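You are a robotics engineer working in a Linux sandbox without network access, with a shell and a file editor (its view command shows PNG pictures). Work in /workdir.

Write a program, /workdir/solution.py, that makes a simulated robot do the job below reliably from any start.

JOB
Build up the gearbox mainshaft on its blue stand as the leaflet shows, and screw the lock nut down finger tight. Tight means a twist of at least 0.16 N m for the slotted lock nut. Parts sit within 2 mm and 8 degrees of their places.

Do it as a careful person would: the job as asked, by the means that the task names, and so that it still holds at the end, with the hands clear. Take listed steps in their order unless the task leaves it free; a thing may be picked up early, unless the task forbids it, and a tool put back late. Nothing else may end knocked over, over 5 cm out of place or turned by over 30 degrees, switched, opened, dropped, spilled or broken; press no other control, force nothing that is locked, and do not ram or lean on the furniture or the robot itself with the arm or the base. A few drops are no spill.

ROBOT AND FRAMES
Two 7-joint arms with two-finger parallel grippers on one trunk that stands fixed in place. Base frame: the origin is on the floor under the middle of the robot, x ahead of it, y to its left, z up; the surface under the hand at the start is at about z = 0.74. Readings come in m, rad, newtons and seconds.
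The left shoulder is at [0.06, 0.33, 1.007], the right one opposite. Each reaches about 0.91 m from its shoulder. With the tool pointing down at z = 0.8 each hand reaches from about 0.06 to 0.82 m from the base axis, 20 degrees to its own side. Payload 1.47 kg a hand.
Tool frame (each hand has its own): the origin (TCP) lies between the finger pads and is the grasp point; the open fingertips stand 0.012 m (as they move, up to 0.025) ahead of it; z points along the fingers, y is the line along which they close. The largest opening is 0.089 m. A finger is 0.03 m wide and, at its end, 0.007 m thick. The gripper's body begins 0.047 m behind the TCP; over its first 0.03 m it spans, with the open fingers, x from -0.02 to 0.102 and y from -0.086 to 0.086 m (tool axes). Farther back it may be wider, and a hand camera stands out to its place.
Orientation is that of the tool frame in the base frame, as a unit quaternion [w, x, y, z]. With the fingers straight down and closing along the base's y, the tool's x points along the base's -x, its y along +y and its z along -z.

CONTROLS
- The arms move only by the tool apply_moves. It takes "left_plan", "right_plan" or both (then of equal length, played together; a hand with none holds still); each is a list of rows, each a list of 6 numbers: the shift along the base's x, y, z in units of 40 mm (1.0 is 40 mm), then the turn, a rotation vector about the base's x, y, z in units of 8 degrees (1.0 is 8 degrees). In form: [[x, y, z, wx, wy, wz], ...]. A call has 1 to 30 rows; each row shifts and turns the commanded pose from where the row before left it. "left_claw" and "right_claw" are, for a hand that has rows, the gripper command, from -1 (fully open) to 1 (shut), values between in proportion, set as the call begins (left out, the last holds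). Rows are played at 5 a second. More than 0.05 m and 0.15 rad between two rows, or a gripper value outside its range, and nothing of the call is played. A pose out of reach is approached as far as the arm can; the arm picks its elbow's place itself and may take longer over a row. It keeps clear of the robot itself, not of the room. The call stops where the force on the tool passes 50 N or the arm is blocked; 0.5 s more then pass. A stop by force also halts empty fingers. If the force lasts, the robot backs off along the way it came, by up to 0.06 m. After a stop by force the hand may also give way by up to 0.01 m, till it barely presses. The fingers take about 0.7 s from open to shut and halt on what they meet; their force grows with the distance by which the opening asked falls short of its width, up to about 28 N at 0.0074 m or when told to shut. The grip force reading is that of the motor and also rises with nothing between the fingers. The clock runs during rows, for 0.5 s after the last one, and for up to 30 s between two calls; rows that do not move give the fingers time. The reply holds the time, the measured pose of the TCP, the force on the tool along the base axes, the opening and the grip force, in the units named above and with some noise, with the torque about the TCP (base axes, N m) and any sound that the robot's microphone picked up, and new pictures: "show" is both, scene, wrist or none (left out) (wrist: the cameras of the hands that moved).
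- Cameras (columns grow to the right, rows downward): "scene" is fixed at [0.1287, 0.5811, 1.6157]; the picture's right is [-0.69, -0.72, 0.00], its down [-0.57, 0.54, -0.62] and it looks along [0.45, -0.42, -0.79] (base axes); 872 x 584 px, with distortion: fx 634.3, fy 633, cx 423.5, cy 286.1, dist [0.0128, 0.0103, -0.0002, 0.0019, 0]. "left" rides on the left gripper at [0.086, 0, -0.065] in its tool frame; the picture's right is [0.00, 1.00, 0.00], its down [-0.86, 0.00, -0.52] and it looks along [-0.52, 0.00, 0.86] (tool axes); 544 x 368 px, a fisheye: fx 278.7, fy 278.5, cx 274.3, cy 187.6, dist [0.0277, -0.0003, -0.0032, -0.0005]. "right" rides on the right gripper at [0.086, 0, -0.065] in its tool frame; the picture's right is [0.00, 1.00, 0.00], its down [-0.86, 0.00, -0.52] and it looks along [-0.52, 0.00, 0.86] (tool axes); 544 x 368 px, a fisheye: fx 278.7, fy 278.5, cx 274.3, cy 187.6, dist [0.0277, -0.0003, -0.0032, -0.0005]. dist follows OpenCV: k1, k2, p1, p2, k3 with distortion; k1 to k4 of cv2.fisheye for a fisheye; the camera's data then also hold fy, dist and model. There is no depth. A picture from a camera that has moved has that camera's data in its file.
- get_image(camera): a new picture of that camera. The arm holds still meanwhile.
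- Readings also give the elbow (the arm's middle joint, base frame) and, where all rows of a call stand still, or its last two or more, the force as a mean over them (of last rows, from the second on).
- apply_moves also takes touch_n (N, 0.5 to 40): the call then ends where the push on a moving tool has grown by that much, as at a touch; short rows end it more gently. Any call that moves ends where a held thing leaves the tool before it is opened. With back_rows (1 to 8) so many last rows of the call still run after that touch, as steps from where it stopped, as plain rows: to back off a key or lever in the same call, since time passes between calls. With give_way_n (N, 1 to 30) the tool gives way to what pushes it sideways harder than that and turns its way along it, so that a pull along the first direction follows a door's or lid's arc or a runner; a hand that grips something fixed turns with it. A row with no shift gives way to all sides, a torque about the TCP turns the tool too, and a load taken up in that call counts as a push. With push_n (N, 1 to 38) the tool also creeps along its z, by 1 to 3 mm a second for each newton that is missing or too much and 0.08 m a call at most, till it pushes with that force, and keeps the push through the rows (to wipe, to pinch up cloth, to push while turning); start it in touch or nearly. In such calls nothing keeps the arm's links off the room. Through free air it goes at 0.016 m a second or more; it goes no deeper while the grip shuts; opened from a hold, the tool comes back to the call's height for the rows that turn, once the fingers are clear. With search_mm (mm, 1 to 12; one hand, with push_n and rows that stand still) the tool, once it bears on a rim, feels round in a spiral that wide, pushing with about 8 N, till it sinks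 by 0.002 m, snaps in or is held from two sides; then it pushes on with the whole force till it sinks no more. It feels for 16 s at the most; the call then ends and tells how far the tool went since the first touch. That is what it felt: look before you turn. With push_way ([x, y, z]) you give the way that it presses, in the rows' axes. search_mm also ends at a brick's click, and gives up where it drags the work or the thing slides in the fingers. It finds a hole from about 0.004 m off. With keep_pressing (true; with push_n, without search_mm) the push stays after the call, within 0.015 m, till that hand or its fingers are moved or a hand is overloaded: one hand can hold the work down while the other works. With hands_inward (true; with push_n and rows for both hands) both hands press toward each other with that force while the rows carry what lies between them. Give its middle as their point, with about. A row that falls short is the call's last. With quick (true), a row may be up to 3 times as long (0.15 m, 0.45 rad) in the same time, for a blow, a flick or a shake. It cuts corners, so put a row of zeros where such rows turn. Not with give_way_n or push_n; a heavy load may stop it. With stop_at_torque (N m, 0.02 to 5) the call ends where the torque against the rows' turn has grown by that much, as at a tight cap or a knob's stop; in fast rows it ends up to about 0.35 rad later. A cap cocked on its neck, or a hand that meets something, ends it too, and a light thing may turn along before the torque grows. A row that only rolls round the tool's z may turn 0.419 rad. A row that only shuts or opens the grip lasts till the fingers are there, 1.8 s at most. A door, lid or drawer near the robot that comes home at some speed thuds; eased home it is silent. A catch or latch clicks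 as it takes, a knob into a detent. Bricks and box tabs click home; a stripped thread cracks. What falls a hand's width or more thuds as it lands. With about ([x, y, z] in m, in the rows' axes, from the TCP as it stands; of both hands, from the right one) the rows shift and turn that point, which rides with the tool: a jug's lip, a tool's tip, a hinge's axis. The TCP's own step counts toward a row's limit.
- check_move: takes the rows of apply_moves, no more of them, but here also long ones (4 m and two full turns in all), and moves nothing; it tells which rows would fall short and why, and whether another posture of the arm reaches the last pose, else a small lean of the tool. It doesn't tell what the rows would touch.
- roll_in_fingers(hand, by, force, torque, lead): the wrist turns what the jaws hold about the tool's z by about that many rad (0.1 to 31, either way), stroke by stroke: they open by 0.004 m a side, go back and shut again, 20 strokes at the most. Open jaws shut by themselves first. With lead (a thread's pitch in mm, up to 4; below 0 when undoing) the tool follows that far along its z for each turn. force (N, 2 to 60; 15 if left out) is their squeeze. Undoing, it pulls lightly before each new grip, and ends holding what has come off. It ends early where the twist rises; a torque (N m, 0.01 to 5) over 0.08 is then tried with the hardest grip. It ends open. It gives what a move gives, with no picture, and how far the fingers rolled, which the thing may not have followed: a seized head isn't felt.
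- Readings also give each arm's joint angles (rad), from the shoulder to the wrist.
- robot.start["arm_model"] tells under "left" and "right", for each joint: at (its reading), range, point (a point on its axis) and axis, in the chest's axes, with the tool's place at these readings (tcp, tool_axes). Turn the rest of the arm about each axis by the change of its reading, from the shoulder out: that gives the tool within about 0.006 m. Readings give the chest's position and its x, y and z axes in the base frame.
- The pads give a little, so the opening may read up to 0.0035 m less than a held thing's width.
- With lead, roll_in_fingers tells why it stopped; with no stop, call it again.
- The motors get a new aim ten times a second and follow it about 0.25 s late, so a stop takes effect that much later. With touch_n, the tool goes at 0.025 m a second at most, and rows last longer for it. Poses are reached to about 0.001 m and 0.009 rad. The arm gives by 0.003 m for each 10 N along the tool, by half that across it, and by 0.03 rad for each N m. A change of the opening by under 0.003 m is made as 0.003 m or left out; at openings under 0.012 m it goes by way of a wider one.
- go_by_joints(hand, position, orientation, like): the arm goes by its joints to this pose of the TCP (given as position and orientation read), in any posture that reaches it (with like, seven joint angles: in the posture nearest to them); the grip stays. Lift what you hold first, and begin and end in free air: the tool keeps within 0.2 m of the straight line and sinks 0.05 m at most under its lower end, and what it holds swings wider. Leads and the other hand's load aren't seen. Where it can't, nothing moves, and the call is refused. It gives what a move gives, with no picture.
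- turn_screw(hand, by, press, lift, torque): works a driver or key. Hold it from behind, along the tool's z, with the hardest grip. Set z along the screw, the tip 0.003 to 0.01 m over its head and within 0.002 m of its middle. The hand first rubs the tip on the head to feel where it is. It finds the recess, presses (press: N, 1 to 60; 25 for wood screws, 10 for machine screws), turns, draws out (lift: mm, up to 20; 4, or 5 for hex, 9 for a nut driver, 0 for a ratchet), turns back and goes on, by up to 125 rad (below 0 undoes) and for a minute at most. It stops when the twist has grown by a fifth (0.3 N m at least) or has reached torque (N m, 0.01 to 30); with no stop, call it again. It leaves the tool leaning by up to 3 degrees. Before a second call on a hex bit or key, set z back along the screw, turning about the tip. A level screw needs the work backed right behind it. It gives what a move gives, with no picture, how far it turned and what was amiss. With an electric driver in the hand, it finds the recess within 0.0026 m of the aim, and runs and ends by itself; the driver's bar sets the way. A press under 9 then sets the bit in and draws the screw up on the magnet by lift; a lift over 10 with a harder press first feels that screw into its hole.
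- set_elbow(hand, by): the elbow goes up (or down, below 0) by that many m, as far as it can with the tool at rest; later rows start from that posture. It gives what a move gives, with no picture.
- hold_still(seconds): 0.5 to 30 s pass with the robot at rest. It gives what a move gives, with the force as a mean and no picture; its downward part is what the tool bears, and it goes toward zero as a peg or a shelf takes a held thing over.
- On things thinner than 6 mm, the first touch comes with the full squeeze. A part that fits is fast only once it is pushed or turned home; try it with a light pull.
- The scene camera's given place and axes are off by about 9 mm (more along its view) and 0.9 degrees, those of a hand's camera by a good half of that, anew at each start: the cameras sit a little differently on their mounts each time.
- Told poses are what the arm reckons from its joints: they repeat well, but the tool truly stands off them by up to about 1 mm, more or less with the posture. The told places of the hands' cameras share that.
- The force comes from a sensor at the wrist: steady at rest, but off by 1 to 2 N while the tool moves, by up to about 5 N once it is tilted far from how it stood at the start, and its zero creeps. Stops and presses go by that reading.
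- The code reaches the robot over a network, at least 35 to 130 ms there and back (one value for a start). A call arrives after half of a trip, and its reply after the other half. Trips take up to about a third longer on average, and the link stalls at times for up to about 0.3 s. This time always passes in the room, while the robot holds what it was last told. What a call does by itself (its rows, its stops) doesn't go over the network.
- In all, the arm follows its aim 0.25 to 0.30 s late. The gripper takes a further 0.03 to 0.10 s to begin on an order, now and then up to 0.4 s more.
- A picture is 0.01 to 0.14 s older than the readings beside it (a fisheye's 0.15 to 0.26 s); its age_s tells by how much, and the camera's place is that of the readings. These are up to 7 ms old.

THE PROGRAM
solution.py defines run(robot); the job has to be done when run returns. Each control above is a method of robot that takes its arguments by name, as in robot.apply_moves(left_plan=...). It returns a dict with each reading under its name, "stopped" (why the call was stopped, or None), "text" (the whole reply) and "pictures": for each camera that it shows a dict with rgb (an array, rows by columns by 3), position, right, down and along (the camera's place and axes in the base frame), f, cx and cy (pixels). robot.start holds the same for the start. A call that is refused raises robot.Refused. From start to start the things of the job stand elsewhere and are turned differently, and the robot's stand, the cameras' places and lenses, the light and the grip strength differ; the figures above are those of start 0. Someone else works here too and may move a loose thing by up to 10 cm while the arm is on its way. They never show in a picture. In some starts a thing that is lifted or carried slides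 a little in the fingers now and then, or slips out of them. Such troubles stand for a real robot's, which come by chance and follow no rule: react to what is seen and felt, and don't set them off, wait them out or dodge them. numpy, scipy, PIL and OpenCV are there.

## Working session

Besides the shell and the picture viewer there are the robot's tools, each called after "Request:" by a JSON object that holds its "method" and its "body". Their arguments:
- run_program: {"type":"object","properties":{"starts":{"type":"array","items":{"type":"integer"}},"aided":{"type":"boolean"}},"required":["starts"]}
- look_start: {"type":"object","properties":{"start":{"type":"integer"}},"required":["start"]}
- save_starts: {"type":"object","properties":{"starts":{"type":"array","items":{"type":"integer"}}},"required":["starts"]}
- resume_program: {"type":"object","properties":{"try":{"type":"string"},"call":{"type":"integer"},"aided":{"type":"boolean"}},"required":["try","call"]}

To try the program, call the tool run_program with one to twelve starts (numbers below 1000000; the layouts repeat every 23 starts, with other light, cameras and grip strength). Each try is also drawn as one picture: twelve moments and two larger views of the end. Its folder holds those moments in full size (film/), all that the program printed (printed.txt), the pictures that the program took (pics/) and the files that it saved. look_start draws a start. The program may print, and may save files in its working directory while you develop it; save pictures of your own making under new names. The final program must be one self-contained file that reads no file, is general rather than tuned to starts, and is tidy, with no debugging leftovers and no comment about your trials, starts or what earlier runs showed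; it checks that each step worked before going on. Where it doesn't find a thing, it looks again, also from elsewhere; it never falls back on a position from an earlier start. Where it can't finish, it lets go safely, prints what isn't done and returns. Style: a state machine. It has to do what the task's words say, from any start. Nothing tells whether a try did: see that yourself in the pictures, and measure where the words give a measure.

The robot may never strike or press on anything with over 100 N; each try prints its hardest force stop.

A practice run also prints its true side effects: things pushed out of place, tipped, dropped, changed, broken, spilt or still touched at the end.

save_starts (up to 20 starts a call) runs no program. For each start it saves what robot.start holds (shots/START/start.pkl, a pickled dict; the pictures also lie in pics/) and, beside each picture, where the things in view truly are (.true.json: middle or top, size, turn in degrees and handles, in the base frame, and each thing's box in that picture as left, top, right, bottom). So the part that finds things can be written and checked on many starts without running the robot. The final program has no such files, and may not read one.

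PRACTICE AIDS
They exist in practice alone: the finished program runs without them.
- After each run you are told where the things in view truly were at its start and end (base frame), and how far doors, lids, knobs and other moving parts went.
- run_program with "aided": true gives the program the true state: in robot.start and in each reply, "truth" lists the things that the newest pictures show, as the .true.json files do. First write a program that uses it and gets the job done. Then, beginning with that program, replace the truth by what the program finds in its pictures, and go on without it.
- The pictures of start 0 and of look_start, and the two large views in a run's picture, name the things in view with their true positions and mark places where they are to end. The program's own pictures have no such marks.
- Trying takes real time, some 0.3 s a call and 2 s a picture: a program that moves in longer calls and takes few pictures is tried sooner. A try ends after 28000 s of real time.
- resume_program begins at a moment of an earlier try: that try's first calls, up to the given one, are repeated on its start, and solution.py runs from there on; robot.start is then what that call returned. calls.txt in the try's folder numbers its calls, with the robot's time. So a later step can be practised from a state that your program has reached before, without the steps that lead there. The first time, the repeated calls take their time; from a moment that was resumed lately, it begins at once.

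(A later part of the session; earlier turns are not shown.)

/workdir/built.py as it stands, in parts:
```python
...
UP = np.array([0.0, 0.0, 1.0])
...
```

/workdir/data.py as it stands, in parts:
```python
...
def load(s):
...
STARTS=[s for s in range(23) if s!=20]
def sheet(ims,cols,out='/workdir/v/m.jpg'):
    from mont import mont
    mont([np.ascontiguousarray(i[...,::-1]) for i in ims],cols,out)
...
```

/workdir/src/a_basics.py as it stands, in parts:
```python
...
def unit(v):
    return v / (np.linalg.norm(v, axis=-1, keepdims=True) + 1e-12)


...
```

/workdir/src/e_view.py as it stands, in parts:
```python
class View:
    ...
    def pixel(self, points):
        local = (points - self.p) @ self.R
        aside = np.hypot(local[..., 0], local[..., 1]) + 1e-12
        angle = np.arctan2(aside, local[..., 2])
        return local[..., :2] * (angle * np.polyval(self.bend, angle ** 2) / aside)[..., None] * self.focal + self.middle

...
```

```bash
cd /workdir; cat col1.py; cat t4.py t3.py tr.py mont.py; ls runs | head -80; ls v | head -50; ls shots | wc -l
```

```text
from built import *
from tr import truth
import json,time
SURVEY=[(.48,0,-150,30),(.48,-.2,-90,10),(.64,-.2,-90,30),(.74,-.1,-45,30),(.72,.04,0,20),(.62,.12,-80,45),(.40,.14,-90,25),(.48,.3,0,10),(.78,.3,0,10),(.66,.24,40,45),(.66,.5,90,20),(.48,.5,90,20),(.56,.3,120,20)]
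NAMES=['washer','needle','gear','ring','hub','sleeve','spacer','bearing','nut']
def run(robot):
    L=Hand(robot,'left'); R=Hand(robot,'right')
    blind=[prism((.6,.1),.92,half=(.4,.9)),prism((1.05,.1),1.03,half=(.2,.9)),prism((.5,.9),2,half=(1,.28))]
    R.travel(np.array([.25,-.48,1.12]),aim(-60*DEG,0),blind)
    seen={}
    def note(tag):
        r=robot.get_image(camera='left')
        for t in r['truth']:
            if 'size' in t: seen[t['name']+str(np.round(t['centre'],2))]=t
        log.append(dict(tag=tag,truth=r['truth']))
    log=[]
    for x,y,h,l in SURVEY:
        M=aim(h*DEG,l*DEG); L.travel(np.array([x,y,1.08])-M@LENS,M,blind); L.call('hold_still',seconds=.5); note('survey')
    T=list(seen.values()); parts=[t for t in T if any(n in t['name'] for n in NAMES)]
    
    lf=[t for t in T if t['name']=='leaflet']
    v=View(robot.start['pictures']['left'],L.mount)
    S=None
    for v in (L.look(),):
        c=v.rgb.astype(float); m=(c[...,2]>1.35*c[...,0]+8)&(c[...,2]>c[...,1]*1.1)
        yy,xx=np.nonzero(m); d=v.ray(np.stack([xx,yy],1).astype(float))@v.R.T; P=v.p+d*((.755-v.p[2])/d[:,2])[:,None]
        P=P[(abs(P[:,0]-.64)<.09)&(abs(P[:,1]-.18)<.2)]
    bs=[t for t in T if t['name']=='parts board']
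    S=np.median(P,0) if len(P)>50 else np.array([.64,np.mean([b['centre'][1] for b in bs]),0])
    S[0]=.64
    obs=[prism(S,.92,radius=.04),prism((.6,.1),.775,half=(.4,.9)),prism((.5,S[1]+.8),2,half=(1,.26)),prism((1.0,S[1]-.7),1.1,half=(.25,.22))]
    for t in lf: obs.append(prism(t['centre'],1.02,half=(.21,.1),yaw=t['yaw']*DEG))
    ways=np.array([rot(UP*a*DEG)@[np.sin(.52),0,np.cos(.52)] for a in range(0,360,30)])
    while parts:
        t=min(parts,key=lambda t:np.linalg.norm(t['centre']-L.p)); parts.remove(t); c=np.array(t['centre'])
        ok=np.array([clearance(c+np.linspace(.03,.2,12)[:,None]*w,obs[:1]).min()>.01 for w in ways])
        w=None
        for k in range(2):
            cand=ways[ok] if w is None else ways[ok&(angle_between(ways,w)>.7)]
            def look():
                note(t['name']+str(t['centre'])); return 1
            L.look=look
            try:
                got,w2=L.view_from(c,cand,.19,obs) if len(cand) else (None,None)
                if got is None and len(cand): got,w2=L.view_from(c,cand,.27,obs)
            except Trouble as e: print(t['name'],e); break
            if got is None: print('no view',t['name'],c,k); break
            w=w2
    json.dump(log,open('log.json','w'))
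from data import *
res=.002; xs=np.arange(.24,1.02,res); ys=np.arange(-.42,.86,res)
ims=[]
for s in map(int,sys.argv[1:]):
    d=load(s); X,Y=np.meshgrid(xs[::-1],ys[::-1],indexing='ij'); P=np.stack([X,Y,X*0+.748],-1)
    F=[];W=[]
    for v in d['survey']:
        uv=v.pixel(P).astype(np.float32); f=np.log(cv2.remap(v.rgb,uv[...,0],uv[...,1],1)+12.); w=cv2.remap(v.free,uv[...,0],uv[...,1],1)*(np.linalg.norm(P-v.p,axis=-1)<.55)
        c=f[...,0]-f[...,2]; wood=(w>.9)&(c>.45); m=np.median(f[wood],0)
        F.append(np.where(w[...,None]>.9,f-m,np.nan))
        if v is d['survey'][0] or v is d['survey'][8]: print(s,np.exp(m)-12,end=' ')
    print()
    M=np.nan_to_num(np.nanmedian(F,0)); c=M[...,2]-M[...,0]
    ims.append(np.clip(np.exp(M)*[150,115,75]-12,0,255).astype(np.uint8))
    ims.append(cv2.applyColorMap(np.clip((c+.3)*200,0,255).astype(np.uint8),cv2.COLORMAP_TURBO)[...,::-1])
sheet(ims,2)
from data import *
ims=[]; D=[load(s) for s in (0,5,11,13)]
for n in ['bronze thrust washer','large needle bearing','large gear','brass synchro ring','splined hub','grooved sleeve','small needle bearing','medium gear','black spacer','small gear','ball bearing','steel washer','slotted lock nut'][int(sys.argv[1]):int(sys.argv[2])]:
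    for d in D:
        t=[t for t in d['parts'] if t['name']==n][0]
        for k in range(2):
            ims.append(crop(t['views'][k],t['centre'],t['size'][0]*1.35,200)[0] if k<len(t['views']) else np.zeros((200,200,3),np.uint8))
sheet(ims,8)
import json,glob,numpy as np
def truth(s):
    out=[]
    for c in ('scene','left','right'):
        for t in json.load(open(f'/workdir/shots/{s}/pics/000_{c}.true.json'))['things']:
            if 'size' in t and not any(o['name']==t['name'] and np.allclose(o['centre'],t['centre'],atol=.003) for o in out): out.append(t)
    return out
if __name__=='__main__':
    by={}
    for s in range(23):
        T=truth(s)
        print(s,len(T),end='; ')
        for t in T: by.setdefault(t['name'],[]).append(t['centre']+t['size']+[t['yaw'],t['tilt']]+t['foot_top_z'])
    print()
    np.set_printoptions(precision=3,suppress=True,linewidth=200)
    for n,a in by.items():
        a=np.array(a); print(n,len(a)); print(' ',a.min(0)); print(' ',a.max(0))
    for s in range(23):
        T=truth(s); P=np.array([t['centre'][:2] for t in T]); R=np.array([t['size'][0]/2 for t in T])
        D=np.linalg.norm(P[:,None]-P[None],axis=2)-R[:,None]-R[None]+np.eye(len(T))
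        print(s,round(D.min(),3),[ (t['centre'],t['yaw']) for t in T if 'bronze' in t['name']])
import sys,cv2,numpy as np
def mont(ims,cols,out,scale=1):
    ims=[cv2.resize(i,None,fx=scale,fy=scale,interpolation=cv2.INTER_CUBIC if scale>1 else cv2.INTER_AREA) if scale!=1 else i for i in ims]
    h=max(i.shape[0] for i in ims); w=max(i.shape[1] for i in ims)
    ims=[np.pad(i,((0,h-i.shape[0]),(0,w-i.shape[1]),(0,0))) for i in ims]
    while len(ims)%cols: ims.append(np.zeros_like(ims[0]))
    cv2.imwrite(out,np.vstack([np.hstack(ims[i:i+cols]) for i in range(0,len(ims),cols)]),[1,93])
if __name__=='__main__':
    ims=[]
    for f in sys.argv[3:]:
        i=cv2.imread(f)
        if 'scene' not in f and 'film' not in f: i=np.ascontiguousarray(i[::-1,::-1])
        cv2.putText(i,f.split('/')[-1][:-4],(30,20),0,.5,(0,0,255),1); ims.append(i)
    mont(ims,int(sys.argv[1]),'v/m.jpg',float(sys.argv[2]))
003_start0
004_start0
005_start3
006_start0
006_start11
006_start20
007_start0
007_start11
008_start0
009_start0
010_start0
011_start0
012_start0
013_start0
014_start0
015_start0
016_start0
017_start0
017_start11
018_start0
018_start1
018_start10
018_start11
018_start2
018_start3
018_start4
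018_start5
018_start6
018_start7
018_start8
018_start9
019_start12
019_start13
019_start14
019_start15
019_start16
019_start17
019_start18
019_start19
019_start20
019_start21
019_start22
lay0.jpg
lay1.jpg
lay2.jpg
lay3.jpg
m.jpg
m2.jpg
23
```

View /workdir/start0/pics/000_scene.png

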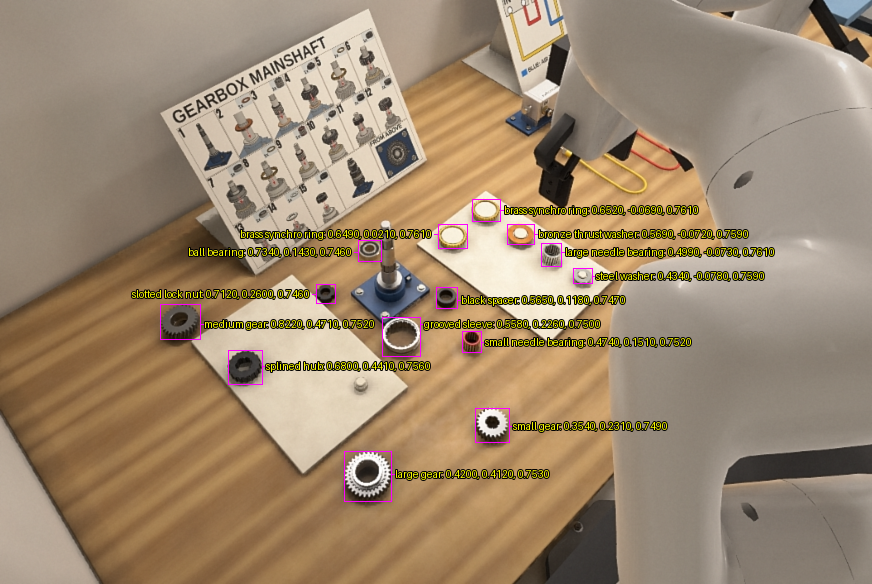

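```bash
cd /workdir; export OMP_NUM_THREADS=1; python3 t3.py 0 7; cp v/m.jpg v/m2.jpg; python3 t3.py 7 13
```

```text
(no output)
```

View /workdir/v/m2.jpg

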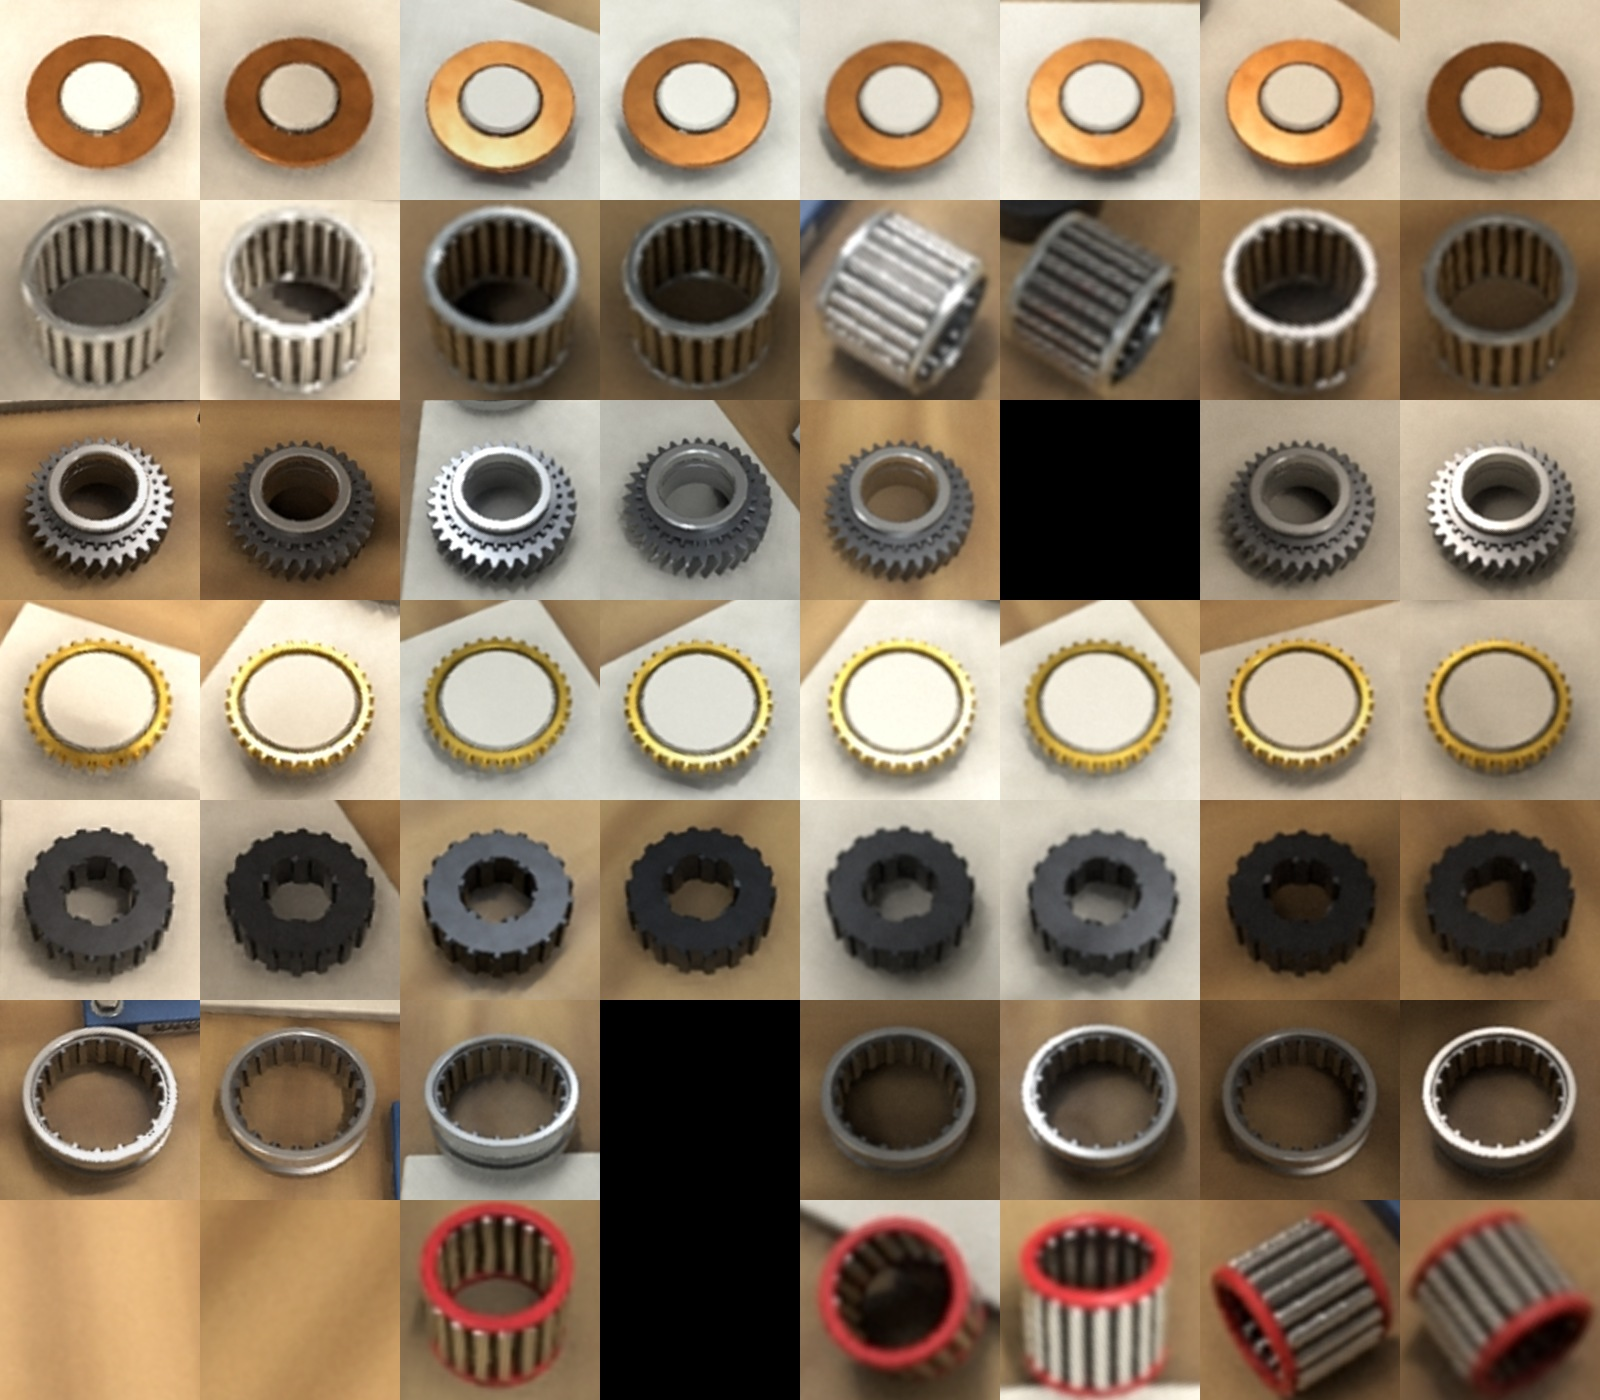

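View /workdir/v/m.jpg

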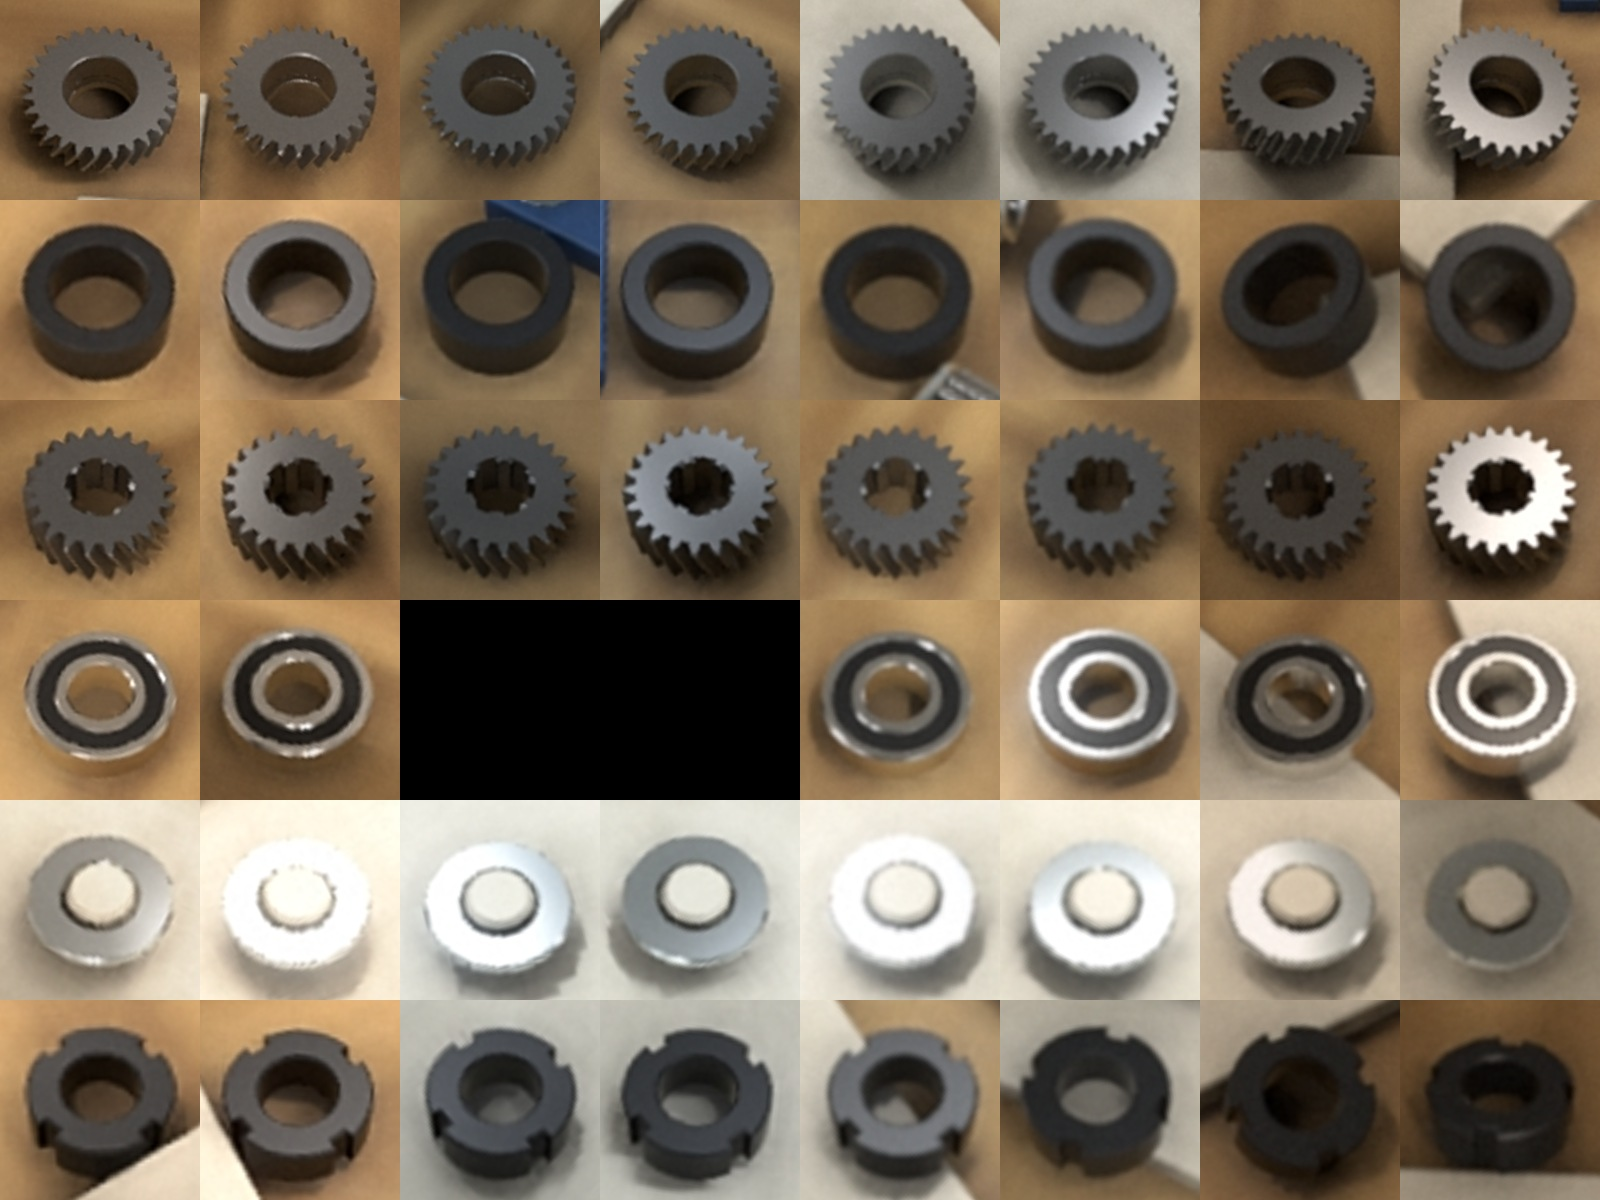

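```bash
cd /workdir; export OMP_NUM_THREADS=1; cat > t5.py <<'E'
from data import *
CL=['bronze thrust washer','large needle bearing','large gear','brass synchro ring','splined hub','grooved sleeve','small needle bearing','medium gear','black spacer','small gear','ball bearing','steel washer','slotted lock nut']
D=[load(s) for s in STARTS]
print(D[0]['parts'][0].keys(), {k:v for k,v in D[0]['parts'][0].items() if k!='views'})
ims=[]
# mean picture in a frame whose 'down' is the near side; aligned by truth
for n in CL:
    A=[];G=[]
    for d in D:
        for t in d['parts']:
            if t['name']!=n or t['tilt']>1: continue
            for v in t['views']:
                c=np.array([*t['centre'][:2],t['foot_top_z'][1]])
                if np.linalg.norm(v.p-c)>.22: continue
                u=unit((v.p-c)*[1,1,0]); w=np.cross(UP,u); k=(np.arange(320)-159.5)*.25e-3
                uv=v.pixel(c+k[None,:,None]*w+k[:,None,None]*u).astype(np.float32)
                im=np.log(cv2.remap(v.rgb,uv[...,0],uv[...,1],cv2.INTER_CUBIC)+12.).astype(np.float32)
                A.append(im)
    # align by correlation of gradient magnitudes
    def gm(i):
        i=cv2.GaussianBlur(i,(0,0),1.5); g=np.sqrt((cv2.Sobel(i,-1,1,0)**2+cv2.Sobel(i,-1,0,1)**2).sum(-1)); return g/(g+.4)
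    G=[gm(i) for i in A]; ref=np.mean(G,0); sh=[(0,0)]*len(A)
    for it in range(3):
        sh=[np.array(cv2.minMaxLoc(cv2.matchTemplate(g,ref[12:-12,12:-12].copy(),cv2.TM_CCORR))[3])-12 for g in G]
        ref=np.mean([np.roll(g,(-s[1],-s[0]),(0,1)) for g,s in zip(G,sh)],0); ref=(ref+ref[:,::-1])/2
    sh=np.array(sh)*.25
    M=np.mean([np.roll(g,(-int(s[1]*4),-int(s[0]*4)),(0,1)) for g,s in zip(A,sh)],0)
    prof=ref[152:168,160:].mean(0); pk=[(round((i+.5)*.25,1),round(float(prof[i]),2)) for i in range(1,159) if prof[i]>prof[i-1] and prof[i]>=prof[i+1] and prof[i]>.2]
    print(n,len(A),sh.std(0),pk)
    ims+= [np.clip(np.exp(M)-12,0,255).astype(np.uint8),np.repeat(np.clip(ref*350,0,255).astype(np.uint8)[...,None],3,2)]
sheet(ims,6)
E
python3 t5.py
```

```text
dict_keys(['name', 'centre', 'size', 'yaw', 'tilt', 'foot_top_z', 'views']) {'name': 'bronze thrust washer', 'centre': [0.569, -0.072, 0.759], 'size': [0.048, 0.048, 0.003], 'yaw': -88.0, 'tilt': 0, 'foot_top_z': [0.758, 0.761]}
bronze thrust washer 44 [0.475 0.72 ] [(12.4, 0.84), (13.6, 0.73), (23.6, 0.74)]
large needle bearing 34 [0.557 0.832] [(0.9, 0.75), (2.6, 0.77), (4.1, 0.78), (5.9, 0.79), (7.4, 0.79), (8.9, 0.73), (10.1, 0.71), (12.6, 0.78), (15.4, 0.57)]
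large gear 36 [0.517 0.733] [(0.9, 0.46), (12.4, 0.34), (15.9, 0.76), (20.4, 0.66), (22.9, 0.58), (23.4, 0.58), (28.6, 0.6)]
brass synchro ring 88 [0.525 0.675] [(19.6, 0.83), (21.4, 0.79), (25.1, 0.71), (37.4, 0.24)]
splined hub 37 [0.523 0.6  ] [(7.6, 0.64), (8.1, 0.65), (9.1, 0.65), (11.9, 0.75), (23.9, 0.77)]
grooved sleeve 29 [0.467 0.869] [(3.9, 0.24), (4.9, 0.24), (14.1, 0.42), (20.1, 0.61), (23.4, 0.71), (26.4, 0.66), (29.4, 0.63)]
small needle bearing 34 [0.882 0.983] [(0.9, 0.76), (2.6, 0.76), (4.4, 0.77), (6.1, 0.74), (7.4, 0.74), (8.9, 0.64), (10.4, 0.7), (13.4, 0.63)]
medium gear 30 [0.703 0.822] [(1.6, 0.51), (3.4, 0.52), (4.6, 0.52), (13.9, 0.72), (28.4, 0.62)]
black spacer 33 [0.642 0.711] [(6.1, 0.6), (9.4, 0.6), (11.1, 0.65), (16.6, 0.79)]
small gear 36 [0.606 0.755] [(3.9, 0.54), (5.1, 0.55), (9.6, 0.8), (22.4, 0.62)]
ball bearing 34 [0.576 0.73 ] [(1.4, 0.37), (3.6, 0.38), (8.4, 0.72), (11.9, 0.83), (16.6, 0.8), (19.4, 0.59), (22.1, 0.23)]
steel washer 44 [0.582 0.62 ] [(7.1, 0.74), (8.6, 0.63), (15.4, 0.55)]
slotted lock nut 33 [0.545 0.692] [(4.1, 0.59), (7.1, 0.62), (8.4, 0.69), (15.6, 0.76), (19.1, 0.23)]
```

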